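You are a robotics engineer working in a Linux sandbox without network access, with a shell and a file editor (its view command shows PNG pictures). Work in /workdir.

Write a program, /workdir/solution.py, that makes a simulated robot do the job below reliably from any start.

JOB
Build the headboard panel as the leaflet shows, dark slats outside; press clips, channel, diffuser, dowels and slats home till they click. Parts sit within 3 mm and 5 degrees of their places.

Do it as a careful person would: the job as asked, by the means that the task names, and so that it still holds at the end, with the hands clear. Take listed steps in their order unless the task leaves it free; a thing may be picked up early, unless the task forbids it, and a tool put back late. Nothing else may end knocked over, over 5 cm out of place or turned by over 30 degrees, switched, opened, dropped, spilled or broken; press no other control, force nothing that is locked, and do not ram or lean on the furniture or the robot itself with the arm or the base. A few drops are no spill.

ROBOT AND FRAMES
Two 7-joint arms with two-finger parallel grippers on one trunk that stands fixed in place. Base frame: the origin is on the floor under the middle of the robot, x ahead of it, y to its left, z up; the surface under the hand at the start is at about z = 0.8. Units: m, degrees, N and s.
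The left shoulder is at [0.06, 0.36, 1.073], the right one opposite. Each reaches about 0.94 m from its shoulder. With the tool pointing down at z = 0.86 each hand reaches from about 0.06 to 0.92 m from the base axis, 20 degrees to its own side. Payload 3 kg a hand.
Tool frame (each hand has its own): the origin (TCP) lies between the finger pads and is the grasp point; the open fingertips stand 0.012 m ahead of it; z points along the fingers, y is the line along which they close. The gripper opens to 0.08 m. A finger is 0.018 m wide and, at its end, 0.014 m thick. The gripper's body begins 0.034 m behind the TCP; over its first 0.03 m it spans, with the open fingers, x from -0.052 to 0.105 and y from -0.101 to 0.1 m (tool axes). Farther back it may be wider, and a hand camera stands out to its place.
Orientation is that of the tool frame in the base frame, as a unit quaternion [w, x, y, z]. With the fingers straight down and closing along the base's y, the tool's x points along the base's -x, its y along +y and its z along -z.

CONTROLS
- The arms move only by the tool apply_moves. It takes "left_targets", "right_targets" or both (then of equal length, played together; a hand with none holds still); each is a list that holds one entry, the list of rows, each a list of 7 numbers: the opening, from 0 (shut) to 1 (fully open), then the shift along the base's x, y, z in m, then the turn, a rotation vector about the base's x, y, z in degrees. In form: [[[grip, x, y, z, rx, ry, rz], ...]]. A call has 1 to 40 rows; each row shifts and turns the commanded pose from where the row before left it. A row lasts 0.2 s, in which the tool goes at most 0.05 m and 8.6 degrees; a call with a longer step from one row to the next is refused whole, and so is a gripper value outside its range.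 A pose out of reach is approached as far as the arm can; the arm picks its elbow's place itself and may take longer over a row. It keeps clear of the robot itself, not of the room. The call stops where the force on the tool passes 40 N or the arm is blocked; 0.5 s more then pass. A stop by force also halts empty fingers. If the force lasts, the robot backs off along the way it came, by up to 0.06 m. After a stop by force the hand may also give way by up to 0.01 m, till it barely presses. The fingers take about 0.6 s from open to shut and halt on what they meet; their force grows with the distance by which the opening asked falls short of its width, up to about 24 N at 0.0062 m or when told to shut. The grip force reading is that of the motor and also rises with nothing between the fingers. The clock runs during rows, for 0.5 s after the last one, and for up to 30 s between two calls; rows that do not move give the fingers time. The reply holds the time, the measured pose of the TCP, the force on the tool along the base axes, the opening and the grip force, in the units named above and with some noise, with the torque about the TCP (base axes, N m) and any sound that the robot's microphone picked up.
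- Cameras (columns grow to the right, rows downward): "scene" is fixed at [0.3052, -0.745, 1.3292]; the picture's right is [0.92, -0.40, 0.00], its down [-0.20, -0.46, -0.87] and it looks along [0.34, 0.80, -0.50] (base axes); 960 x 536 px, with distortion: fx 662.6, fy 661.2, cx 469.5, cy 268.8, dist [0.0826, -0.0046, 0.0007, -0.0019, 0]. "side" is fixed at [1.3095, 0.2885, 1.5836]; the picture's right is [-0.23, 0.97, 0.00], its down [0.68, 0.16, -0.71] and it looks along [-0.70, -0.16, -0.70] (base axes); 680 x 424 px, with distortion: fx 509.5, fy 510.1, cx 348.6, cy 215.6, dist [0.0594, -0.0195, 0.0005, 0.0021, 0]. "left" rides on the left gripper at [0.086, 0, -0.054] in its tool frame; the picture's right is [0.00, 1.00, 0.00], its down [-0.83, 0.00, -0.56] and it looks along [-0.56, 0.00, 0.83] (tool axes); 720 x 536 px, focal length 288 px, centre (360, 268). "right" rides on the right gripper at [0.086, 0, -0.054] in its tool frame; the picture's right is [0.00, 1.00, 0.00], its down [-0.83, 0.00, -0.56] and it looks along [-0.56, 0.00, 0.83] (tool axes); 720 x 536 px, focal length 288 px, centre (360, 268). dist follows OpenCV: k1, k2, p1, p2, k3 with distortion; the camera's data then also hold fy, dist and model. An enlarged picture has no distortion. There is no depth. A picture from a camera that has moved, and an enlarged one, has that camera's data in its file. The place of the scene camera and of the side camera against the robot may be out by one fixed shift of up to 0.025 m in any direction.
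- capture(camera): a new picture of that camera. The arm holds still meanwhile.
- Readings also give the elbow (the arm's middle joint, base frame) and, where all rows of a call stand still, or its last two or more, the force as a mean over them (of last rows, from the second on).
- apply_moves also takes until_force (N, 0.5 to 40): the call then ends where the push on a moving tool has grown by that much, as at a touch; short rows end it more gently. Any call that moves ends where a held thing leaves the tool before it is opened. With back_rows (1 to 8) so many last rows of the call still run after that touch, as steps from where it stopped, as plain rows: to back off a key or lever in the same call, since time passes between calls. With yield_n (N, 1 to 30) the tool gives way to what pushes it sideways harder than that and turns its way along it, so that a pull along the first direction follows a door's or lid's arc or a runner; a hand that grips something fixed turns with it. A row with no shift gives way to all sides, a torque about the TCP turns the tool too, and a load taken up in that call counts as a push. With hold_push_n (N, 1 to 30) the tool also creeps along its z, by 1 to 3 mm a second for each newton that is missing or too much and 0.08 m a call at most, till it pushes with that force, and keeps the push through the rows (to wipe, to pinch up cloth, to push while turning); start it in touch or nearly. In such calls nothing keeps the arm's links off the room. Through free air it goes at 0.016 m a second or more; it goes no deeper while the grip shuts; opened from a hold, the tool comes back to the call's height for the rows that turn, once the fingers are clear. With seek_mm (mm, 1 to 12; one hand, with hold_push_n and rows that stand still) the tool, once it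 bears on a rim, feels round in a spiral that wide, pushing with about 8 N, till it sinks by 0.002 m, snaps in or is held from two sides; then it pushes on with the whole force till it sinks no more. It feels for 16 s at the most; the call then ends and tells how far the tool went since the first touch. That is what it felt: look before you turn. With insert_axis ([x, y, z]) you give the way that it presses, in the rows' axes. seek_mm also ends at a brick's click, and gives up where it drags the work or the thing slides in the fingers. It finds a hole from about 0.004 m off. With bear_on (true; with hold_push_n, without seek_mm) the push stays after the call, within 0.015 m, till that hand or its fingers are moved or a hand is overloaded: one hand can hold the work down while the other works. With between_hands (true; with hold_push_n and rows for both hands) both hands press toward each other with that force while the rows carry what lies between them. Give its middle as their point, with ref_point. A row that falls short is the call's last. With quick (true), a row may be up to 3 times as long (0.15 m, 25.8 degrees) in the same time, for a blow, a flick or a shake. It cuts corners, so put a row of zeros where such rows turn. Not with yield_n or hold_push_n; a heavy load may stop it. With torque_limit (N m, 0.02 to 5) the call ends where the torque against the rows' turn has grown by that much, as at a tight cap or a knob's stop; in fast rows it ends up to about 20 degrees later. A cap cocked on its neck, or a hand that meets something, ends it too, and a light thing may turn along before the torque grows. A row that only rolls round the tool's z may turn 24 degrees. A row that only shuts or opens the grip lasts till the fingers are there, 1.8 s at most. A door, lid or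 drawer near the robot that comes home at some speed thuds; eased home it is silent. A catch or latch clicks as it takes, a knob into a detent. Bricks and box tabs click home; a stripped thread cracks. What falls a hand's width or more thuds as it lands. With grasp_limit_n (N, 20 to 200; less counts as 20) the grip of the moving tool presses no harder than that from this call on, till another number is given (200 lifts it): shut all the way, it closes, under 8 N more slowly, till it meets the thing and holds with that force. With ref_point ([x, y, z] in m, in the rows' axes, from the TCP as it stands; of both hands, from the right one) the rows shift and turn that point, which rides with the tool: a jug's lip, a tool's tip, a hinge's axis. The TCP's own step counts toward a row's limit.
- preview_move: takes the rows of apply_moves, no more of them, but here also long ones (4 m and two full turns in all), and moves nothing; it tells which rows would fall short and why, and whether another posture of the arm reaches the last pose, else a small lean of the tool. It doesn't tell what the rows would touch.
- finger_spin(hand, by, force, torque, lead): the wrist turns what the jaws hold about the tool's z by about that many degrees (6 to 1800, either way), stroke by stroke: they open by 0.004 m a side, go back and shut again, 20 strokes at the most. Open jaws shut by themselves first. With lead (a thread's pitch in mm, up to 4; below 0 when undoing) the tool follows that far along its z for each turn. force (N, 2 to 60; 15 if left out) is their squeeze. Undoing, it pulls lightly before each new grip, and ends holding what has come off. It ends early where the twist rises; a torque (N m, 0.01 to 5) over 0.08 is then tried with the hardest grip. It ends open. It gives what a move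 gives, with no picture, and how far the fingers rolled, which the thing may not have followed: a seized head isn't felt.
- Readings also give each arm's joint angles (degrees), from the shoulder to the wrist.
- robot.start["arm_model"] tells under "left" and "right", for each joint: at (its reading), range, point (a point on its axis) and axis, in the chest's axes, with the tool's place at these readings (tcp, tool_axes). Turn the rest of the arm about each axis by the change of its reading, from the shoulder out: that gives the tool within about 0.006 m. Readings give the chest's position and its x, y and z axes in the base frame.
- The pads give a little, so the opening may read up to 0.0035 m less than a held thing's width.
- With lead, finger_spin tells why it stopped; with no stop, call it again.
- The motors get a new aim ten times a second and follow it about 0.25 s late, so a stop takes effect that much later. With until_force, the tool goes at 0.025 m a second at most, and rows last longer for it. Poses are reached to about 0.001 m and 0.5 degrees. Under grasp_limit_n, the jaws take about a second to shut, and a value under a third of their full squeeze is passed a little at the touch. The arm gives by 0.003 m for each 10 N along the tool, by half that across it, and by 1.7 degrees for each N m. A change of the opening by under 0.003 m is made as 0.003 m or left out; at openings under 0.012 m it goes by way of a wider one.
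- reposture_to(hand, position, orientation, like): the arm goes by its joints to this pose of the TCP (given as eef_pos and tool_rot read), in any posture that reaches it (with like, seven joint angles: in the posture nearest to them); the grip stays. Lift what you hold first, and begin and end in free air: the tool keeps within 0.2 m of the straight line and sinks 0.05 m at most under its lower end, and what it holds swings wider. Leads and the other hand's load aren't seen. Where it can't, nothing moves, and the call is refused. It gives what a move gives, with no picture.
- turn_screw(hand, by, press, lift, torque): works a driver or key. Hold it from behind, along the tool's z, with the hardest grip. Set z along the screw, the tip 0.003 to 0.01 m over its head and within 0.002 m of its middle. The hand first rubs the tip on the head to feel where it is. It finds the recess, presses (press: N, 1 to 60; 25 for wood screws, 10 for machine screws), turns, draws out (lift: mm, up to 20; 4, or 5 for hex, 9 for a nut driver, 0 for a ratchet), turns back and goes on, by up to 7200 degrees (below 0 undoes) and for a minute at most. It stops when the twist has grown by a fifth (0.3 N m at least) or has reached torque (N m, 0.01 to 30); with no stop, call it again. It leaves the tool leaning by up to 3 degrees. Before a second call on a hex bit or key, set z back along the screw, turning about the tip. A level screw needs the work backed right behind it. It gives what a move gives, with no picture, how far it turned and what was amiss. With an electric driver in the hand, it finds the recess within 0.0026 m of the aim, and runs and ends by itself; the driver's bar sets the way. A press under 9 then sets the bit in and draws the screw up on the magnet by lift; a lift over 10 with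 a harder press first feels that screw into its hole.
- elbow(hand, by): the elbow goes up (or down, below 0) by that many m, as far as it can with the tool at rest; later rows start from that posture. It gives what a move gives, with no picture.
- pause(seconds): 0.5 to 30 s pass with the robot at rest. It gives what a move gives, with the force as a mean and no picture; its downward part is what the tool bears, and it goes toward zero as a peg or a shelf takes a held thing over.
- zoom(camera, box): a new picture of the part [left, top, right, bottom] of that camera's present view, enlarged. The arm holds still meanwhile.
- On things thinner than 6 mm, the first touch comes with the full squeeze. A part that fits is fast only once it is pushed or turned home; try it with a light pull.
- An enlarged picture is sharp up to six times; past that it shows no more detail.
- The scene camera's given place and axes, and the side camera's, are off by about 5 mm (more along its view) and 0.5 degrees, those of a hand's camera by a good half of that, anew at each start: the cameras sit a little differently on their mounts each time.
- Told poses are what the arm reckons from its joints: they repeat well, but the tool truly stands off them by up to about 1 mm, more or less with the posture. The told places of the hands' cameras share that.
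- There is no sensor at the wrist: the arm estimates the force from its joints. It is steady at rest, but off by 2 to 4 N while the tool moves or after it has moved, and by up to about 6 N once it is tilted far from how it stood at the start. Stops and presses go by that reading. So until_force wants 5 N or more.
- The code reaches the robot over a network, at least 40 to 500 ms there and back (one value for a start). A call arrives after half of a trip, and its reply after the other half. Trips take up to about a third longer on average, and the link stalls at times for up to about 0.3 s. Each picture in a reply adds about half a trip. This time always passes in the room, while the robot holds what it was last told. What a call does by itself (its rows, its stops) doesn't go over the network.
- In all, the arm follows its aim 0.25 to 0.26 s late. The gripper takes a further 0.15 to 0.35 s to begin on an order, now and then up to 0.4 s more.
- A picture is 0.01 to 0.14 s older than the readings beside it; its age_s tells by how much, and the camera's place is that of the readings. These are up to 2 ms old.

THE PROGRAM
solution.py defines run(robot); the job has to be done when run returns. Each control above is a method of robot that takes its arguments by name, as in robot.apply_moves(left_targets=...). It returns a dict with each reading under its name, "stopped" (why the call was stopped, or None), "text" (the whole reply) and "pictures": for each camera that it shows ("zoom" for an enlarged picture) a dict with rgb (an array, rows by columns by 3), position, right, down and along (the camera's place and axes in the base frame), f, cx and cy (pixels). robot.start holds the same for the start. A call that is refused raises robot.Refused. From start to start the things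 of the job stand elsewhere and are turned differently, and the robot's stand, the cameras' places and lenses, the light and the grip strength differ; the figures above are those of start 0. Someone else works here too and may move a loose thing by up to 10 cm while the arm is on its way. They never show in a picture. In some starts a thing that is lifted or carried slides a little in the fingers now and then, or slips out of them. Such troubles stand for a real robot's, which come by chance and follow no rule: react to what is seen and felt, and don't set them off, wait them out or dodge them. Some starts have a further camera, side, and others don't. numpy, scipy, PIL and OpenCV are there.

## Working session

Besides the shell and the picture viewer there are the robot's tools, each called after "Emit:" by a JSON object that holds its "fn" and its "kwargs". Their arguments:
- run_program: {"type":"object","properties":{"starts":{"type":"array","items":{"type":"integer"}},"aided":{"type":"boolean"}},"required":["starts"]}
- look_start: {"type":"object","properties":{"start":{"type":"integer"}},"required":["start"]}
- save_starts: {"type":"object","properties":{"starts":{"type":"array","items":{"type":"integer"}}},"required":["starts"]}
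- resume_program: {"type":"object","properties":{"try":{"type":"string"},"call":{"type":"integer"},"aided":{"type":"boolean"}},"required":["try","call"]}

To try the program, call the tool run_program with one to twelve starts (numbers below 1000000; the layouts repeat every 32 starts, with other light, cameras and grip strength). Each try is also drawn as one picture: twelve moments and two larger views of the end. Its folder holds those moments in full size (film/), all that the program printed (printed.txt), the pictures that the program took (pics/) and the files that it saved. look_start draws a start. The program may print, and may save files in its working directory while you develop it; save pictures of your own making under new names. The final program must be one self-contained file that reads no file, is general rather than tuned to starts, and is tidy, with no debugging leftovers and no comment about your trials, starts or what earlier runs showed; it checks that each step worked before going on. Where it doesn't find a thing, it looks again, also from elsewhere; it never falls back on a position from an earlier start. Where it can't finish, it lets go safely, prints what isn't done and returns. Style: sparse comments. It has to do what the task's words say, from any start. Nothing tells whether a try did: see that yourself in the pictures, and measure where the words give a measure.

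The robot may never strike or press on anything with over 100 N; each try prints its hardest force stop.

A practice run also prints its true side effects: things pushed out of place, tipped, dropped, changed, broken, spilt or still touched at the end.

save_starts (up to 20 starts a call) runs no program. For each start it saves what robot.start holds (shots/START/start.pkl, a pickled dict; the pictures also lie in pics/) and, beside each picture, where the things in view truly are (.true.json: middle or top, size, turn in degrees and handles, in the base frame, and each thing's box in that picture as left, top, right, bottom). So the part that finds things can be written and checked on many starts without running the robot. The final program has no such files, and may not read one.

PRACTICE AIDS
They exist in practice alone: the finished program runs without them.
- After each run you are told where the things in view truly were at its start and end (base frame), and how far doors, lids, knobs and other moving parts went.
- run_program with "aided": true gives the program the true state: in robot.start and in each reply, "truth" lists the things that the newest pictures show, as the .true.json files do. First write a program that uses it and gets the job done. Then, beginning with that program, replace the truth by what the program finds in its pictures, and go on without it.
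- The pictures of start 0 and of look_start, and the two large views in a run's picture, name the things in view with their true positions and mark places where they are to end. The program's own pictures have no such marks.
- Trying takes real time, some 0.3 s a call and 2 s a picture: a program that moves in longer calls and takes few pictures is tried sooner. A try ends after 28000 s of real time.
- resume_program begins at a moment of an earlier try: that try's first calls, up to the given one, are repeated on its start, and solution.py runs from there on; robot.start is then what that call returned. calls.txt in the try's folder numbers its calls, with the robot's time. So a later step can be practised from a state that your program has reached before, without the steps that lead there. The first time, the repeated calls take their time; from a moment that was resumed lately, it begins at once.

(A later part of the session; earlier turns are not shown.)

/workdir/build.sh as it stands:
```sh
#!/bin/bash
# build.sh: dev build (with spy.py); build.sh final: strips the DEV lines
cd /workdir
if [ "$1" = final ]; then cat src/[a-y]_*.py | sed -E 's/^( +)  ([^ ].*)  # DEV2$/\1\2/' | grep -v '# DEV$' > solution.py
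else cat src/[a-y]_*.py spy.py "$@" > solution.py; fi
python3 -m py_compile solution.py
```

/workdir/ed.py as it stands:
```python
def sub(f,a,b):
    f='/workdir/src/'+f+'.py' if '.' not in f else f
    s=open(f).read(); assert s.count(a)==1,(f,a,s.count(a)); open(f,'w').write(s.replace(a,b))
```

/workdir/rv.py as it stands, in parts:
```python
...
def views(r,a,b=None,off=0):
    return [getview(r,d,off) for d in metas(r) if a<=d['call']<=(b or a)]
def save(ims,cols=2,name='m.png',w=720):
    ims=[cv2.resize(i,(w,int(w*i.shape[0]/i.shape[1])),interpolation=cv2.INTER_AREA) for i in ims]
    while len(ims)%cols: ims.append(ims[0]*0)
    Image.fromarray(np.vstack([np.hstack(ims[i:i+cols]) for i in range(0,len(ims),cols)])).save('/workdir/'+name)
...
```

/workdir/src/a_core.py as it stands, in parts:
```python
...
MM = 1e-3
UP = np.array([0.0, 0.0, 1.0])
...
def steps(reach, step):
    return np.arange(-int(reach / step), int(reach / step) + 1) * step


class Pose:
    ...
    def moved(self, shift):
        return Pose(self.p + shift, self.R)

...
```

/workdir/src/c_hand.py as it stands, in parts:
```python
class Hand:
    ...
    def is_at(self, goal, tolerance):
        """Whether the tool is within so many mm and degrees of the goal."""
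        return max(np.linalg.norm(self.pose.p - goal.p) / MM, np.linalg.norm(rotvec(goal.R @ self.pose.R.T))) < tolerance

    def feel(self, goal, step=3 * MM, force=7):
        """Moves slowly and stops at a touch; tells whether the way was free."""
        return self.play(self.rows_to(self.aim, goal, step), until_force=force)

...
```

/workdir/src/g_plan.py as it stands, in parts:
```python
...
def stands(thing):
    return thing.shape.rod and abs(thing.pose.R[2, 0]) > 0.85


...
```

```bash
cd /workdir && awk '$1>=466 && $1<=470' runs/021_start72/trace.txt | cut -c1-330; echo; awk '$1>=679 && $1<=685' runs/021_start72/trace.txt | cut -c1-330;  echo; awk '$1>=686 && $1<=693' runs/021_start77/trace.txt | cut -c1-330; cat > t.py <<'E'
from rv import *
ims=[]
for r,c in (('021_start72',466),('021_start72',679),('021_start77',686)):
    ims+=[v.rgb for v in views(r,c-2,c)]
save(ims,2,w=600)
E
python3 t.py; grep -E "survey|inspect" runs/021_start72/log.txt | awk '$1>=466 && $1<=730' | cut -c1-420;  grep -E "survey|inspect|plan|picked" runs/021_start77/log.txt | awk '$1>=686 && $1<=760' | cut -c1-320
```

```text
467 t949 cpu135 advance/pick/go/play l [585.6 402.3 885.2] F [-0.9  0.3  0.1] w18.8 [10.0, 14.0, -14.0, 132.0, 6.0, 35.0, 33.0]  
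468 t954 cpu135 advance/pick/feel/play l [585.8 402.2 821.2] F [-0.3  1.   0.5] w18.8 [8.0, 22.0, -11.0, 132.0, 10.0, 27.0, 30.0] {'until_force': 7} ["stopped in row 24 (left hand): the force on the tool changed by as much as was asked; the commanded pose now lies on the row's line, as far along as the tool got"]
469 t956 cpu135 run/complete/recover/wait r [ 449.7 -530.6 1060.3] F [0.8 1.1 0.6] w47.6 [5.0, -23.0, -27.0, 142.0, -12.0, 59.0, -14.0]  
470 t957 cpu135 complete/recover/go/play r [ 449.7 -530.6 1060.3] F [0.7 1.  0.5] w47.6 [5.0, -23.0, -27.0, 142.0, -12.0, 59.0, -14.0]  

680 t1394 cpu158 advance/pick/go/play l [477.8  14.  884.3] F [-0.5 -0.8  0.9] w41.2 [82.0, 21.0, -42.0, 128.0, 23.0, 38.0, 24.0]  
681 t1399 cpu158 advance/pick/feel/play l [477.9  14.  818.6] F [0.7 0.7 0.7] w41.2 [76.0, 29.0, -34.0, 127.0, 31.0, 32.0, 18.0] {'until_force': 7} 
682 t1400 cpu158 advance/pick/settle/play l [477.   14.9 819.8] F [1.5 0.  0.4] w41.2 [75.9, 29.1, -34.1, 127.2, 31.0, 31.8, 18.5] {'until_force': 9} 
683 t1402 cpu158 advance/pick/set_opening/play l [476.9  14.9 821.6] F [-2.5  1.1  6.5] w0.0 [76.0, 29.0, -34.0, 127.0, 31.0, 32.0, 19.0]  
684 t1404 cpu158 advance/pick/set_opening/play l [477.   15.  821.8] F [-1.8 -0.2  0.5] w40.6 [76.0, 29.0, -34.0, 127.0, 31.0, 32.0, 19.0]  
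685 t1406 cpu158 run/complete/recover/wait r [ 449.1 -529.9 1059.3] F [ 0.3  0.1 -0.1] w48.4 [7.0, -23.0, -29.0, 142.0, -13.0, 60.0, -13.0]  

687 t1268 cpu77 advance/pick/go/play l [553.2 212.2 884.6] F [ 0.9 -0.3 -0.2] w37.8 [20.0, 12.0, -3.0, 135.0, 1.0, 34.0, 21.0]  
688 t1272 cpu77 advance/pick/feel/play l [552.8 212.2 841.2] F [1.8 0.5 0.4] w37.8 [19.0, 18.0, -2.0, 134.0, 1.0, 28.0, 21.0] {'until_force': 7} 
689 t1272 cpu77 advance/pick/settle/play l [553.4 212.2 842.6] F [0.6 0.  0.4] w37.8 [19.3, 17.5, -2.4, 134.6, 1.4, 27.9, 20.7] {'until_force': 9} 
690 t1274 cpu77 advance/pick/feel/play l [553.4 212.2 828.2] F [0.2 0.3 0.9] w37.5 [19.0, 20.0, -2.0, 134.0, 2.0, 26.0, 20.0] {'until_force': 7} 
691 t1276 cpu77 advance/pick/set_opening/play l [554.2 212.5 830.8] F [1.5 0.1 6. ] w0.0 [19.0, 19.0, -2.0, 134.0, 2.0, 26.0, 20.0]  
692 t1278 cpu77 advance/pick/set_opening/play l [554.1 212.6 830.9] F [ 0.7 -0.5 -1.6] w38.1 [19.0, 19.0, -2.0, 134.0, 2.0, 26.0, 20.0]  
693 t1279 cpu77 run/complete/recover/wait r [ 449.6 -430.8 1059.8] F [ 0.4  1.7 -0.7] w47.7 [12.0, -28.0, -21.0, 147.0, -11.0, 60.0, -1.0]  
 466 inspect left dowel [-46.3 459.9 -22. ] yaw 41.9 rv [-0. -0.] moved 0.6 worth 0.91 last 0.88
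 501 survey [('rack', -115, 280, -13, 0.96), ('pale slat', 35, 385, -9, 0.94), ('pale slat', 35, 255, -9, 0.93), ('dark slat', 35, 190, -9, 0.93), ('dark slat', 35, 320, -9, 0.88), ('dowel', 7, 465, -22, 0.84), ('dowel', -46, 460, -22, 0.81), ('dowel', -129, 478, -22, 0.78), ('dowel', -166, 256, -22, 0.77), ('dowel', -158, 65, -22, 0.75), ('dowel', -174, 270, -22, 0.73)]
 505 inspect left dowel [-129.5  478.5  -22. ] yaw 124.1 rv [-0.  0.] moved 1.0 worth 0.87 last 0.84
 553 inspect left dowel [  6.7 465.8 -22.3] yaw 90.6 rv [-0.  -0.8] moved 1.2 worth 0.90 last 0.84
 616 inspect left dowel [-46.5 460.1 -22. ] yaw 42.0 rv [-0.  0.] moved 0.8 worth 0.90 last 0.88
 679 inspect left dowel [-158.1   65.3  -22. ] yaw 100.6 rv [ 0. -0.] moved 0.6 worth 0.88 last 0.60
 718 survey [('rack', -115, 280, -13, 0.96), ('pale slat', 35, 385, -9, 0.94), ('pale slat', 35, 255, -9, 0.92), ('dark slat', 35, 190, -9, 0.94), ('dark slat', 35, 320, -9, 0.87), ('dowel', -158, 65, -22, 0.75), ('dowel', -174, 270, -22, 0.75), ('dowel', -167, 257, -22, 0.74)]
 722 inspect left dowel [-158.1   65.   -22. ] yaw 100.5 rv [0. 0.] moved 0.4 worth 0.87 last 0.70
 686 inspect left dowel [-89.3 161.  -13.3] yaw 74.8 rv [-0.  0.] moved 0.5 worth 0.91 last 0.86
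 686 plan left dowel move score -0.9 margin 2.2 opening 38.2 [-86.4 162.6   1.1] yaw 4.8 rv [-0.  0.]
 691 picked left dowel width 0.0 of 0.0 off [0.8 0.3 2.5]
 726 survey [('rack', -115, 280, -13, 0.96), ('pale slat', 3, 269, -9, 0.92), ('pale slat', 183, 495, -13, 0.86), ('dark slat', 35, 190, -9, 0.94), ('dark slat', 35, 320, -9, 0.88), ('dowel', -87, 160, -13, 0.79)]
 730 inspect left dowel [-87.  159.6 -13.3] yaw 35.9 rv [ 0. -0.] moved 0.8 worth 0.91 last 0.90
 730 plan left dowel direct score 11.3 margin 3.5 opening 18.5 [-76.8 166.1  -4.4] yaw -144.1 rv [-0.  0.]
 734 picked left dowel width 8.7 of 10.0 off [ 0.1 -0.  -0.3]
```

View /workdir/m.png

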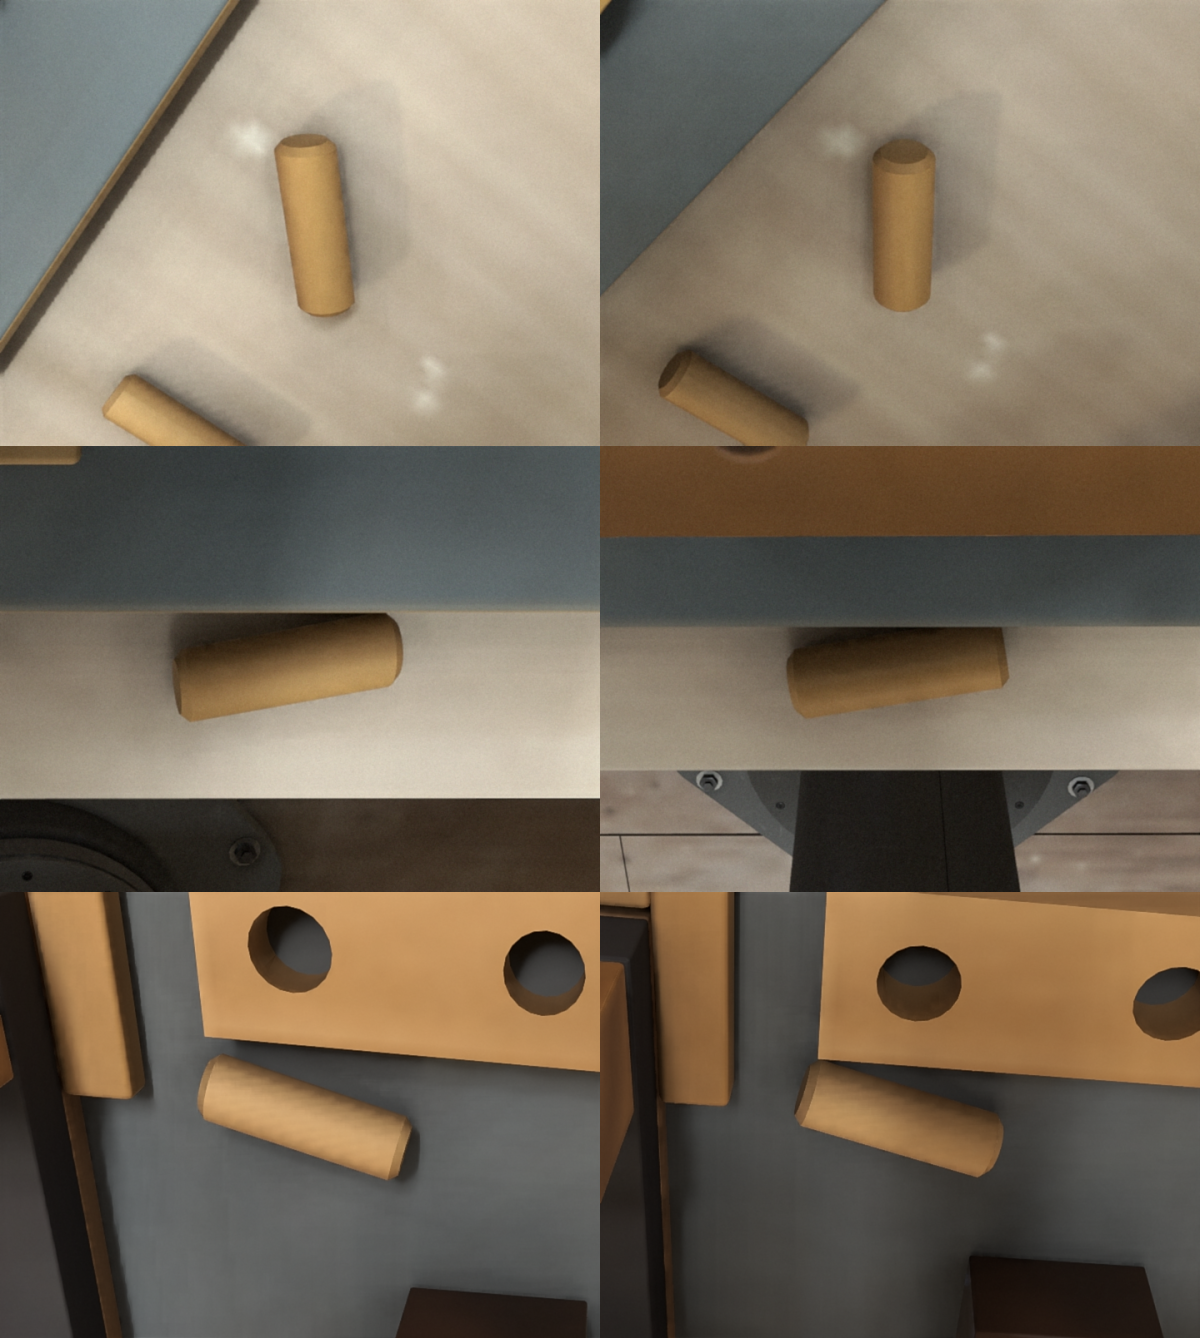

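```bash
cd /workdir && python3 - <<'E'
from ed import sub
sub('c_hand','''    def settle(self, goal, tolerance=0.25):''','''    def creep(self, goal, force=7):
        """Feels its way to the goal; as the force reading is rough, it gives up only at the second touch."""
        return self.feel(goal, force=force) or self.feel(goal, force=force) or self.is_at(goal, 2)

    def settle(self, goal, tolerance=0.25):''')
sub('h_job','''            if hand.feel(entry):
                hand.settle(entry, 0.35)
        if hand.stopped or not hand.feel(tool) and not hand.is_at(tool, 2):
''','''            if hand.creep(entry):
                hand.settle(entry, 0.35)
        if not hand.creep(tool):
''')
sub('h_job','''        if not hand.feel(hand.aim.moved((-tool.R[:, 2] if stands(thing) else UP) * 0.016), 4 * MM, 9):''','''        if not hand.creep(hand.aim.moved((-tool.R[:, 2] if stands(thing) else UP) * 0.016), 9):''')
sub('h_job','''        if not taker.feel(goal) and not taker.is_at(goal, 2):''','''        if not taker.creep(goal):''')
sub('h_job','''        if hand.feel(hover):
''','''        if hand.creep(hover):
''')
sub('h_job','''        if hand.feel(tool.moved(UP * 6 * MM), 4 * MM):''','''        if hand.creep(tool.moved(UP * 6 * MM)):''')
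sub('g_plan','''(3.5, 1, -2), steps(30, 10)):''','''(3.5, 1.5, -1), steps(30, 10)):''')
sub('g_plan','''depth / 2 - 2 - abs(offset) / 4 - (swivel / 16) ** 2, False)''','''min(depth / 2, 3 * depth) - 2 - abs(offset) / 4 - (swivel / 16) ** 2, False)''')
E
./build.sh; for r in runs/0*; do [ -f $r/log.txt ] && awk -v r=$r '/picked/{p=$0} /TROUBLE.*(slipped|left the tool)/{print r, substr(p,1,40), "|", substr($0,1,60)}' $r/log.txt; done; grep -c thud runs/0*/trace.txt | grep -v ":0"
```

```text
runs/017_start2  234 picked right diode bar width 11.5 o |  236 TROUBLE the right arm was stopped: stopped in row 4 (ri
runs/020_start64  386 picked right dowel width 8.3 of 10. |  395 TROUBLE the dowel has slipped out
runs/020_start64  477 picked right dowel width 8.3 of 10. |  482 TROUBLE the dowel has slipped out
runs/020_start64  664 picked right dowel width 8.3 of 10. |  667 TROUBLE the right arm was stopped: stopped in row 5 (ri
runs/020_start64  751 picked right dowel width 8.3 of 10. |  754 TROUBLE the right arm was stopped: stopped in row 5 (ri
runs/020_start66  579 picked left dowel width 8.5 of 10.0 |  587 TROUBLE the dowel has slipped out
runs/020_start66  739 picked left dowel width 8.5 of 10.0 |  747 TROUBLE the dowel has slipped out
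runs/020_start66  831 picked left dowel width 8.5 of 10.0 |  839 TROUBLE the dowel has slipped out
runs/020_start66  935 picked left dowel width 8.9 of 10.0 |  938 TROUBLE the left arm was stopped: stopped in row 11 (le
runs/021_start72  107 picked right rail width 21.6 of 22. |  110 TROUBLE the right arm was stopped: stopped in row 9 (ri
runs/021_start96   83 picked right rail width 21.4 of 22. |   85 TROUBLE the right arm was stopped: stopped in row 4 (ri
runs/020_start64/trace.txt:2
runs/020_start66/trace.txt:2
runs/020_start74/trace.txt:1
```

Emit:
{"fn": "run_program", "kwargs": {"starts": [102,128,97,99,100,101,105,107,108]}}

```text
start 102: the program ran to its end; ended at 1604 s after 864 calls; force stops 0; side effects: none; picture: runs/022_start102/film.png
truly, at the start (base frame, m): oak edge rail middle [0.69, -0.345, 0.82], turned 0.0 degrees; oak edge rail middle [0.69, -0.4, 0.82], turned 0.0 degrees; yellow diode bar middle [0.725, -0.237, 0.813], turned -90.0 degrees; steel channel clip middle [0.528, -0.174, 0.811], turned 101.0 degrees; steel channel clip middle [0.598, -0.28, 0.817], turned 138.0 degrees; aluminium light channel middle [0.725, -0.185, 0.816], turned -90.0 degrees; opal diffuser middle [0.725, -0.289, 0.815], turned -90.0 degrees; slat dowel middle [0.793, 0.403, 0.814], turned 2.0 degrees; slat dowel middle [0.539, 0.443, 0.805], turned 117.0 degrees; slat dowel middle [0.571, 0.427, 0.814], turned -154.0 degrees; slat dowel middle [0.605, 0.351, 0.814], turned -113.0 degrees; slat dowel middle [0.548, 0.122, 0.814], turned 156.0 degrees; slat dowel middle [0.544, 0.076, 0.814], turned -124.0 degrees; slat dowel middle [0.611, 0.219, 0.814], turned 61.0 degrees; slat dowel middle [0.525, 0.333, 0.805], turned 5.0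 degrees; pale oak slat middle [0.685, 0.528, 0.809], turned 149.0 degrees
truly, at the end (base frame, m): oak edge rail middle [0.583, 0.0, 0.838], turned 90.0 degrees; oak edge rail middle [0.8, 0.001, 0.838], turned 90.0 degrees; yellow diode bar middle [0.691, 0.0, 0.837], turned -90.0 degrees; steel channel clip middle [0.636, 0.0, 0.835], turned 90.0 degrees; steel channel clip middle [0.746, 0.0, 0.835], turned 90.0 degrees; aluminium light channel middle [0.691, 0.0, 0.839], turned -90.0 degrees; opal diffuser middle [0.691, 0.0, 0.85], turned -90.0 degrees; slat dowel middle [0.751, -0.052, 0.83], turned -15.0 degrees; slat dowel middle [0.631, 0.104, 0.83], turned -15.0 degrees; slat dowel middle [0.751, -0.104, 0.83], turned 15.0 degrees; slat dowel middle [0.631, -0.052, 0.83], turned -12.0 degrees; slat dowel middle [0.751, 0.104, 0.83], turned -15.0 degrees; slat dowel middle [0.751, 0.052, 0.83], turned 15.0 degrees; slat dowel middle [0.631, -0.104, 0.831], turned 15.0 degrees; slat dowel middle [0.631, 0.052, 0.831], turned -16.0 degrees; pale oak slat middle [0.691, 0.052, 0.836], turned 90.0 degrees
The panel is assembled.

start 128: the program ran to its end; ended at 2202 s after 1102 calls; force stops 0; side effects: none; picture: runs/022_start128/film.png
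truly, at the start (base frame, m): oak edge rail middle [0.69, -0.295, 0.82], turned 0.0 degrees; oak edge rail middle [0.69, -0.35, 0.82], turned 0.0 degrees; yellow diode bar middle [0.69, -0.189, 0.813], turned -96.0 degrees; steel channel clip middle [0.525, -0.082, 0.808], turned -97.0 degrees; steel channel clip middle [0.568, -0.179, 0.817], turned -54.0 degrees; aluminium light channel middle [0.725, -0.135, 0.816], turned -90.0 degrees; opal diffuser middle [0.725, -0.239, 0.815], turned -90.0 degrees; slat dowel middle [0.557, 0.525, 0.805], turned 105.0 degrees; slat dowel middle [0.785, 0.536, 0.805], turned 42.0 degrees; slat dowel middle [0.643, 0.421, 0.814], turned 80.0 degrees; slat dowel middle [0.668, 0.509, 0.805], turned 162.0 degrees; slat dowel middle [0.532, 0.24, 0.811], turned 143.0 degrees; slat dowel middle [0.548, 0.301, 0.814], turned 14.0 degrees; slat dowel middle [0.601, 0.325, 0.814], turned -22.0 degrees; slat dowel middle [0.526, 0.016, 0.805], turned 16.0 degrees; pale oak slat middle [0.766, 0.444, 0.818], turned 106.0 degrees
truly, at the end (base frame, m): oak edge rail middle [0.584, 0.051, 0.838], turned 90.0 degrees; oak edge rail middle [0.799, 0.051, 0.838], turned 90.0 degrees; yellow diode bar middle [0.691, 0.051, 0.837], turned -90.0 degrees; steel channel clip middle [0.746, 0.051, 0.835], turned -90.0 degrees; steel channel clip middle [0.636, 0.051, 0.835], turned -90.0 degrees; aluminium light channel middle [0.691, 0.051, 0.839], turned -90.0 degrees; opal diffuser middle [0.691, 0.051, 0.85], turned -90.0 degrees; slat dowel middle [0.631, -0.053, 0.83], turned -3.0 degrees; slat dowel middle [0.631, -0.001, 0.83], turned 1.0 degrees; slat dowel middle [0.751, -0.053, 0.83], turned -14.0 degrees; slat dowel middle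 [0.631, 0.103, 0.83], turned 61.0 degrees; slat dowel middle [0.751, 0.103, 0.83], turned 14.0 degrees; slat dowel middle [0.631, 0.155, 0.83], turned 0.0 degrees; slat dowel middle [0.751, -0.001, 0.83], turned -17.0 degrees; slat dowel middle [0.751, 0.155, 0.83], turned 15.0 degrees; pale oak slat middle [0.691, 0.103, 0.836], turned 90.0 degrees
The panel is assembled.

start 97: the program ran to its end; ended at 1751 s after 920 calls; force stops 0; side effects: none; picture: runs/022_start97/film.png
truly, at the start (base frame, m): oak edge rail middle [0.69, -0.395, 0.82], turned 0.0 degrees; oak edge rail middle [0.67, -0.458, 0.82], turned -172.0 degrees; yellow diode bar middle [0.753, -0.286, 0.813], turned 89.0 degrees; steel channel clip middle [0.543, -0.225, 0.817], turned 19.0 degrees; steel channel clip middle [0.594, -0.293, 0.817], turned 58.0 degrees; aluminium light channel middle [0.795, -0.231, 0.816], turned 80.0 degrees; opal diffuser middle [0.725, -0.339, 0.815], turned -90.0 degrees; slat dowel middle [0.607, 0.33, 0.814], turned 10.0 degrees; slat dowel middle [0.652, 0.312, 0.814], turned -46.0 degrees; slat dowel middle [0.622, 0.421, 0.805], turned 105.0 degrees; slat dowel middle [0.548, 0.359, 0.814], turned 38.0 degrees; slat dowel middle [0.522, 0.27, 0.805], turned -145.0 degrees; slat dowel middle [0.542, 0.098, 0.814], turned -74.0 degrees; slat dowel middle [0.609, 0.239, 0.814], turned -13.0 degrees; slat dowel middle [0.597, 0.154, 0.814], turned 10.0 degrees; pale oak slat middle [0.786, 0.31, 0.818], turned -83.0 degrees
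truly, at the end (base frame, m): oak edge rail middle [0.582, -0.049, 0.838], turned 90.0 degrees; oak edge rail middle [0.798, -0.05, 0.838], turned -90.0 degrees; yellow diode bar middle [0.691, -0.049, 0.837], turned 91.0 degrees; steel channel clip middle [0.636, -0.049, 0.835], turned 90.0 degrees; steel channel clip middle [0.746, -0.049, 0.835], turned 90.0 degrees; aluminium light channel middle [0.691, -0.049, 0.839], turned 90.0 degrees; opal diffuser middle [0.691, -0.049, 0.85], turned -90.0 degrees; slat dowel middle [0.631, 0.055, 0.83], turned 15.0 degrees; slat dowel middle [0.751, -0.101, 0.83], turned 15.0 degrees; slat dowel middle [0.751, -0.153, 0.831], turned 2.0 degrees; slat dowel middle [0.631, -0.153, 0.83], turned -15.0 degrees; slat dowel middle [0.631, -0.101, 0.83], turned -11.0 degrees; slat dowel middle [0.751, 0.055, 0.83], turned 18.0 degrees; slat dowel middle [0.631, 0.003, 0.83], turned 11.0 degrees; slat dowel middle [0.751, 0.003, 0.831], turned 12.0 degrees; pale oak slat middle [0.691, -0.101, 0.836], turned -90.0 degrees
Stopped, because the left arm falls short. Not fitted: 1 x dark slat.

start 99: the program ran to its end; ended at 2798 s after 1226 calls; force stops 0; side effects: none; picture: runs/022_start99/film.png
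truly, at the start (base frame, m): oak edge rail middle [0.69, -0.245, 0.82], turned 0.0 degrees; oak edge rail middle [0.69, -0.3, 0.82], turned 0.0 degrees; yellow diode bar middle [0.725, -0.137, 0.813], turned -90.0 degrees; steel channel clip middle [0.532, -0.027, 0.814], turned 62.0 degrees; steel channel clip middle [0.582, -0.134, 0.817], turned -87.0 degrees; aluminium light channel middle [0.725, -0.085, 0.816], turned -90.0 degrees; opal diffuser middle [0.725, -0.189, 0.815], turned -90.0 degrees; slat dowel middle [0.822, 0.402, 0.814], turned 57.0 degrees; slat dowel middle [0.701, 0.422, 0.814], turned -21.0 degrees; slat dowel middle [0.673, 0.418, 0.814], turned -78.0 degrees; slat dowel middle [0.779, 0.575, 0.805], turned -106.0 degrees; slat dowel middle [0.609, 0.309, 0.814], turned 55.0 degrees; slat dowel middle [0.525, 0.291, 0.805], turned 143.0 degrees; slat dowel middle [0.644, 0.389, 0.814], turned 88.0 degrees; slat dowel middle [0.523, 0.47, 0.805], turned 130.0 degrees; pale oak slat middle [0.643, 0.565, 0.816], turned -9.0 degrees
truly, at the end (base frame, m): oak edge rail middle [0.583, 0.1, 0.838], turned 90.0 degrees; oak edge rail middle [0.799, 0.099, 0.838], turned 90.0 degrees; yellow diode bar middle [0.691, 0.1, 0.837], turned -90.0 degrees; steel channel clip middle [0.746, 0.1, 0.835], turned 90.0 degrees; steel channel clip middle [0.636, 0.1, 0.835], turned 90.0 degrees; aluminium light channel middle [0.691, 0.1, 0.839], turned -90.0 degrees; opal diffuser middle [0.691, 0.1, 0.85], turned -90.0 degrees; slat dowel middle [0.751, -0.004, 0.83], turned -12.0 degrees; slat dowel middle [0.631, 0.152, 0.83], turned -15.0 degrees; slat dowel middle [0.751, 0.048, 0.83], turned 15.0 degrees; slat dowel middle [0.631, -0.004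, 0.831], turned -42.0 degrees; slat dowel middle [0.686, 0.058, 0.842], turned -6.0 degrees; slat dowel middle [0.751, 0.152, 0.83], turned -105.0 degrees; slat dowel middle [0.631, 0.204, 0.83], turned 15.0 degrees; slat dowel middle [0.631, 0.048, 0.831], turned -165.0 degrees; pale oak slat middle [0.644, 0.565, 0.816], turned -9.0 degrees
Stopped, because no dowel is found that can be gripped. Not fitted: 1 x dowel, 2 x pale slat, 2 x dark slat.

start 100: the program ran to its end; ended at 2045 s after 966 calls; force stops 1, the hardest at 40 N; side effects: none; picture: runs/022_start100/film.png
truly, at the start (base frame, m): oak edge rail middle [0.69, -0.445, 0.82], turned 0.0 degrees; oak edge rail middle [0.69, -0.5, 0.82], turned 0.0 degrees; yellow diode bar middle [0.734, -0.321, 0.813], turned 90.0 degrees; steel channel clip middle [0.534, -0.314, 0.815], turned -133.0 degrees; steel channel clip middle [0.577, -0.391, 0.817], turned 128.0 degrees; aluminium light channel middle [0.725, -0.285, 0.816], turned -90.0 degrees; opal diffuser middle [0.725, -0.389, 0.815], turned -90.0 degrees; slat dowel middle [0.544, 0.306, 0.814], turned 4.0 degrees; slat dowel middle [0.693, 0.364, 0.805], turned 54.0 degrees; slat dowel middle [0.665, 0.376, 0.805], turned 165.0 degrees; slat dowel middle [0.52, 0.292, 0.805], turned -40.0 degrees; slat dowel middle [0.525, -0.116, 0.805], turned -145.0 degrees; slat dowel middle [0.61, 0.133, 0.814], turned -9.0 degrees; slat dowel middle [0.53, 0.096, 0.81], turned 150.0 degrees; slat dowel middle [0.528, 0.232, 0.805], turned 7.0 degrees; pale oak slat middle [0.725, 0.285, 0.818], turned -90.0 degrees
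truly, at the end (base frame, m): oak edge rail middle [0.583, -0.099, 0.838], turned 90.0 degrees; oak edge rail middle [0.799, -0.099, 0.838], turned 90.0 degrees; yellow diode bar middle [0.692, -0.1, 0.837], turned 90.0 degrees; steel channel clip middle [0.636, -0.1, 0.835], turned -90.0 degrees; steel channel clip middle [0.746, -0.1, 0.835], turned 90.0 degrees; aluminium light channel middle [0.691, -0.1, 0.839], turned -90.0 degrees; opal diffuser middle [0.691, -0.1, 0.85], turned -90.0 degrees; slat dowel middle [0.751, -0.048, 0.83], turned -14.0 degrees; slat dowel middle [0.751, -0.204, 0.83], turned -164.0 degrees; slat dowel middle [0.751, -0.152, 0.83], turned 3.0 degrees; slat dowel middle [0.631, -0.204, 0.83], turned 75.0 degrees; slat dowel middle [0.751, 0.004, 0.83], turned -152.0 degrees; slat dowel middle [0.631, -0.048, 0.83], turned -15.0 degrees; slat dowel middle [0.631, -0.152, 0.83], turned -16.0 degrees; slat dowel middle [0.631, 0.004, 0.83], turned -15.0 degrees; pale oak slat middle [0.691, -0.152, 0.836], turned 90.0 degrees
The panel is assembled.

start 101: the program ran to its end; ended at 1843 s after 989 calls; force stops 3, the hardest at 47 N; side effects: none; picture: runs/022_start101/film.png
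truly, at the start (base frame, m): oak edge rail middle [0.64, -0.373, 0.82], turned 180.0 degrees; oak edge rail middle [0.59, -0.45, 0.82], turned 0.0 degrees; yellow diode bar middle [0.625, -0.287, 0.813], turned -90.0 degrees; steel channel clip middle [0.468, -0.203, 0.817], turned 166.0 degrees; steel channel clip middle [0.488, -0.375, 0.817], turned 72.0 degrees; aluminium light channel middle [0.688, -0.242, 0.816], turned 98.0 degrees; opal diffuser middle [0.625, -0.339, 0.815], turned -90.0 degrees; slat dowel middle [0.429, 0.248, 0.805], turned 169.0 degrees; slat dowel middle [0.504, 0.43, 0.805], turned -43.0 degrees; slat dowel middle [0.462, 0.417, 0.805], turned -170.0 degrees; slat dowel middle [0.577, 0.377, 0.814], turned -31.0 degrees; slat dowel middle [0.508, 0.112, 0.814], turned -19.0 degrees; slat dowel middle [0.446, 0.138, 0.814], turned -58.0 degrees; slat dowel middle [0.445, 0.108, 0.814], turned -85.0 degrees; slat dowel middle [0.418, -0.132, 0.805], turned 116.0 degrees; pale oak slat middle [0.625, 0.335, 0.818], turned -90.0 degrees
truly, at the end (base frame, m): oak edge rail middle [0.484, -0.05, 0.838], turned -90.0 degrees; oak edge rail middle [0.7, -0.049, 0.838], turned 90.0 degrees; yellow diode bar middle [0.591, -0.049, 0.837], turned -90.0 degrees; steel channel clip middle [0.646, -0.049, 0.835], turned 90.0 degrees; steel channel clip middle [0.536, -0.049, 0.835], turned 90.0 degrees; aluminium light channel middle [0.591, -0.049, 0.839], turned 90.0 degrees; opal diffuser middle [0.591, -0.049, 0.85], turned -90.0 degrees; slat dowel middle [0.651, -0.153, 0.83], turned 75.0 degrees; slat dowel middle [0.531, -0.153, 0.83], turned 0.0 degrees; slat dowel middle [0.531, -0.101, 0.83], turned -1.0 degrees; slat dowel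 middle [0.531, 0.003, 0.83], turned -14.0 degrees; slat dowel middle [0.651, -0.101, 0.831], turned 16.0 degrees; slat dowel middle [0.651, 0.055, 0.83], turned 15.0 degrees; slat dowel middle [0.651, 0.003, 0.83], turned -15.0 degrees; slat dowel middle [0.531, 0.055, 0.83], turned -45.0 degrees; pale oak slat middle [0.591, -0.101, 0.836], turned -90.0 degrees
One dowel is in its place and was pressed hard, but no click was heard.
The panel is assembled.

start 105: the program ran to its end; ended at 1843 s after 916 calls; force stops 5, the hardest at 44 N; side effects: none; picture: runs/022_start105/film.png
truly, at the start (base frame, m): oak edge rail middle [0.69, -0.395, 0.82], turned 0.0 degrees; oak edge rail middle [0.69, -0.45, 0.82], turned 0.0 degrees; yellow diode bar middle [0.725, -0.265, 0.813], turned -89.0 degrees; steel channel clip middle [0.545, -0.232, 0.817], turned -65.0 degrees; steel channel clip middle [0.55, -0.3, 0.817], turned 58.0 degrees; aluminium light channel middle [0.725, -0.235, 0.816], turned -90.0 degrees; opal diffuser middle [0.725, -0.339, 0.815], turned -90.0 degrees; slat dowel middle [0.6, 0.428, 0.805], turned 78.0 degrees; slat dowel middle [0.818, 0.426, 0.805], turned 96.0 degrees; slat dowel middle [0.635, 0.374, 0.814], turned -99.0 degrees; slat dowel middle [0.556, 0.352, 0.814], turned -1.0 degrees; slat dowel middle [0.544, 0.156, 0.814], turned 38.0 degrees; slat dowel middle [0.519, 0.331, 0.805], turned -79.0 degrees; slat dowel middle [0.53, 0.191, 0.805], turned 173.0 degrees; slat dowel middle [0.517, -0.078, 0.805], turned -117.0 degrees; pale oak slat middle [0.725, 0.335, 0.818], turned -90.0 degrees
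truly, at the end (base frame, m): oak edge rail middle [0.583, -0.051, 0.838], turned 90.0 degrees; oak edge rail middle [0.799, -0.051, 0.838], turned 90.0 degrees; yellow diode bar middle [0.691, -0.051, 0.837], turned -90.0 degrees; steel channel clip middle [0.746, -0.051, 0.835], turned -90.0 degrees; steel channel clip middle [0.636, -0.05, 0.835], turned 90.0 degrees; aluminium light channel middle [0.691, -0.051, 0.839], turned 90.0 degrees; opal diffuser middle [0.691, -0.051, 0.85], turned -90.0 degrees; slat dowel middle [0.631, -0.154, 0.83], turned 1.0 degrees; slat dowel middle [0.751, -0.155, 0.83], turned -34.0 degrees; slat dowel middle [0.631, -0.102, 0.83], turned 15.0 degrees; slat dowel middle [0.631, 0.002, 0.83], turned 15.0 degrees; slat dowel middle [0.751, 0.053, 0.83], turned -17.0 degrees; slat dowel middle [0.751, -0.103, 0.83], turned 15.0 degrees; slat dowel middle [0.631, 0.053, 0.83], turned 75.0 degrees; slat dowel middle [0.751, 0.001, 0.831], turned 135.0 degrees; pale oak slat middle [0.691, -0.103, 0.836], turned -90.0 degrees
One dowel is in its place and was pressed hard, but no click was heard.
The panel is assembled.

start 107: the program ran to its end; ended at 2024 s after 894 calls; force stops 0; side effects: none; picture: runs/022_start107/film.png
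truly, at the start (base frame, m): oak edge rail middle [0.49, -0.295, 0.82], turned 0.0 degrees; oak edge rail middle [0.49, -0.35, 0.82], turned 0.0 degrees; yellow diode bar middle [0.525, -0.187, 0.813], turned -90.0 degrees; steel channel clip middle [0.402, -0.147, 0.817], turned 166.0 degrees; steel channel clip middle [0.398, -0.246, 0.817], turned 42.0 degrees; aluminium light channel middle [0.525, -0.135, 0.816], turned -90.0 degrees; opal diffuser middle [0.525, -0.239, 0.815], turned -90.0 degrees; slat dowel middle [0.345, 0.533, 0.805], turned -50.0 degrees; slat dowel middle [0.404, 0.536, 0.805], turned -134.0 degrees; slat dowel middle [0.349, 0.399, 0.814], turned -21.0 degrees; slat dowel middle [0.342, 0.476, 0.814], turned -46.0 degrees; slat dowel middle [0.313, 0.226, 0.805], turned -24.0 degrees; slat dowel middle [0.352, 0.24, 0.814], turned -25.0 degrees; slat dowel middle [0.345, 0.011, 0.814], turned -14.0 degrees; slat dowel middle [0.412, 0.198, 0.814], turned -53.0 degrees; pale oak slat middle [0.56, 0.471, 0.818], turned -116.0 degrees
truly, at the end (base frame, m): oak edge rail middle [0.598, 0.05, 0.838], turned 90.0 degrees; oak edge rail middle [0.384, 0.05, 0.838], turned 90.0 degrees; yellow diode bar middle [0.491, 0.05, 0.837], turned -90.0 degrees; steel channel clip middle [0.436, 0.05, 0.835], turned 90.0 degrees; steel channel clip middle [0.546, 0.05, 0.835], turned 90.0 degrees; aluminium light channel middle [0.491, 0.05, 0.839], turned -90.0 degrees; opal diffuser middle [0.491, 0.05, 0.85], turned -90.0 degrees; slat dowel middle [0.431, -0.054, 0.83], turned 2.0 degrees; slat dowel middle [0.431, -0.002, 0.83], turned 1.0 degrees; slat dowel middle [0.551, 0.102, 0.83], turned 15.0 degrees; slat dowel middle [0.431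, 0.154, 0.83], turned 17.0 degrees; slat dowel middle [0.551, -0.054, 0.83], turned 45.0 degrees; slat dowel middle [0.551, 0.154, 0.83], turned 15.0 degrees; slat dowel middle [0.551, -0.002, 0.83], turned -15.0 degrees; slat dowel middle [0.431, 0.102, 0.83], turned -15.0 degrees; pale oak slat middle [0.491, 0.102, 0.836], turned -90.0 degrees
The panel is assembled.

start 108: the program ran to its end; ended at 1692 s after 938 calls; force stops 0; side effects: none; picture: runs/022_start108/film.png
truly, at the start (base frame, m): oak edge rail middle [0.54, -0.345, 0.82], turned 0.0 degrees; oak edge rail middle [0.54, -0.4, 0.82], turned 0.0 degrees; yellow diode bar middle [0.575, -0.237, 0.813], turned -90.0 degrees; steel channel clip middle [0.452, -0.195, 0.817], turned -79.0 degrees; steel channel clip middle [0.429, -0.237, 0.817], turned -87.0 degrees; aluminium light channel middle [0.575, -0.185, 0.816], turned -90.0 degrees; opal diffuser middle [0.575, -0.289, 0.815], turned -90.0 degrees; slat dowel middle [0.395, 0.475, 0.805], turned -107.0 degrees; slat dowel middle [0.441, 0.467, 0.805], turned -124.0 degrees; slat dowel middle [0.461, 0.384, 0.814], turned -74.0 degrees; slat dowel middle [0.491, 0.476, 0.805], turned 114.0 degrees; slat dowel middle [0.447, 0.187, 0.814], turned 13.0 degrees; slat dowel middle [0.378, 0.399, 0.805], turned 173.0 degrees; slat dowel middle [0.399, -0.093, 0.814], turned -5.0 degrees; slat dowel middle [0.368, 0.037, 0.805], turned 54.0 degrees; pale oak slat middle [0.552, 0.475, 0.815], turned -6.0 degrees
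truly, at the end (base frame, m): oak edge rail middle [0.434, 0.001, 0.838], turned 90.0 degrees; oak edge rail middle [0.649, 0.001, 0.838], turned 90.0 degrees; yellow diode bar middle [0.541, 0.001, 0.837], turned -90.0 degrees; steel channel clip middle [0.486, 0.0, 0.835], turned -90.0 degrees; steel channel clip middle [0.596, 0.0, 0.835], turned -90.0 degrees; aluminium light channel middle [0.541, 0.0, 0.839], turned -90.0 degrees; opal diffuser middle [0.541, 0.0, 0.85], turned -90.0 degrees; slat dowel middle [0.481, -0.104, 0.83], turned 1.0 degrees; slat dowel middle [0.481, 0.052, 0.83], turned -2.0 degrees; slat dowel middle [0.481, 0.104, 0.83], turned 12.0 degrees; slat dowel middle [0.481, -0.052, 0.83], turned 0.0 degrees; slat dowel middle [0.601, -0.052, 0.83], turned -15.0 degrees; slat dowel middle [0.601, -0.104, 0.83], turned -19.0 degrees; slat dowel middle [0.601, 0.052, 0.831], turned 14.0 degrees; slat dowel middle [0.601, 0.104, 0.83], turned -135.0 degrees; pale oak slat middle [0.541, 0.052, 0.836], turned -90.0 degrees
The panel is assembled.
```

```bash
cd /workdir && cp solution.py sol_022.py
for r in runs/022*; do echo == $r; grep -E "TROUBLE|drag|recover:" $r/log.txt | cut -c1-170; done
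```

```text
== runs/022_start100
 103 TROUBLE the rail is not where it was
 231    drag [-0.9 -1.6  0.4] stopped in row 2 (right hand): the force on the tool passed its limit at 40 N (the readings are from after the stop); the commanded pose is 
 735 TROUBLE no dowel is found that can be gripped
 866    drag [ 0.3 -1.4  2.2] stopped in row 3 (left hand): the force on the tool changed by as much as was asked; the commanded pose now lies on the row's line, as far a
 899    drag [-1.   0.5  1.1] stopped in row 2 (left hand): the force on the tool changed by as much as was asked; the commanded pose now lies on the row's line, as far a
== runs/022_start101
 148    drag [-0.2  0.9 -0.3] stopped in row 2 (right hand): the force on the tool changed by as much as was asked; the commanded pose now lies on the row's line, as far 
 168 TROUBLE the grip on the clip is not right
 209 TROUBLE the grip on the clip is not right
== runs/022_start102
 159    drag [1.1 0.4 1.9] stopped in row 3 (right hand): the force on the tool changed by as much as was asked; the commanded pose now lies on the row's line, as far alo
== runs/022_start105
 155    drag [-0.7  0.2  0.7] stopped in row 2 (right hand): the force on the tool changed by as much as was asked; the commanded pose now lies on the row's line, as far 
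 187    drag [-0.2  1.  -0.5] stopped in row 2 (right hand): the force on the tool changed by as much as was asked; the commanded pose now lies on the row's line, as far 
 882    drag [ 1.  -2.   0.7] stopped in row 3 (left hand): the force on the tool passed its limit at 40 N (the readings are from after the stop); the commanded pose is n
 910    drag [ 2.1 -1.6  0.7] stopped in row 2 (left hand): the force on the tool passed its limit at 40 N (the readings are from after the stop); the commanded pose is n
== runs/022_start107
 150    drag [ 0.7 -2.1  1.5] stopped in row 2 (right hand): the force on the tool changed by as much as was asked; the commanded pose now lies on the row's line, as far 
== runs/022_start108
 187    drag [ 1.2 -0.5  0.4] stopped in row 3 (right hand): the force on the tool changed by as much as was asked; the commanded pose now lies on the row's line, as far 
 459 TROUBLE the dowel is not where it was
== runs/022_start128
 107 TROUBLE the rail is not where it was
 738 TROUBLE the dowel is not where it was
 968 TROUBLE the left arm was stopped: stopped in row 4 (left hand): the held thing left the tool; the commanded pose is now the measured one
1038 TROUBLE the left arm was stopped: stopped in row 7 (left hand): the held thing left the tool; the commanded pose is now the measured one
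== runs/022_start97
 836    drag [ 0.9 -0.2  2.2] stopped in row 3 (left hand): the force on the tool changed by as much as was asked; the commanded pose now lies on the row's line, as far a
 843 TROUBLE the left arm falls short
 852 TROUBLE the left arm falls short
 861 TROUBLE the left arm falls short
 870 TROUBLE the left arm falls short
 879 TROUBLE the left arm falls short
 888 TROUBLE the left arm falls short
 897 TROUBLE the left arm falls short
 906 TROUBLE the left arm falls short
 915 TROUBLE the left arm falls short
== runs/022_start99
 160 TROUBLE the right arm was stopped: stopped in row 5 (right hand): the held thing left the tool; the commanded pose is now the measured one
 218    drag [-1.7 -2.7  0.7] stopped in row 3 (right hand): the force on the tool changed by as much as was asked; the commanded pose now lies on the row's line, as far 
 279 TROUBLE the right arm was stopped: stopped in row 7 (right hand): the held thing left the tool; the commanded pose is now the measured one
 825 TROUBLE the dowel has slipped out
 933 TROUBLE no dowel is found that can be gripped
 970 TROUBLE the dowel is not where it was
1004 TROUBLE no dowel is found that can be gripped
1036 TROUBLE no dowel is found that can be gripped
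1068 TROUBLE no dowel is found that can be gripped
1100 TROUBLE no dowel is found that can be gripped
1145 TROUBLE no dowel is found that can be gripped
1178 TROUBLE no dowel is found that can be gripped
1222 TROUBLE no dowel is found that can be gripped
```

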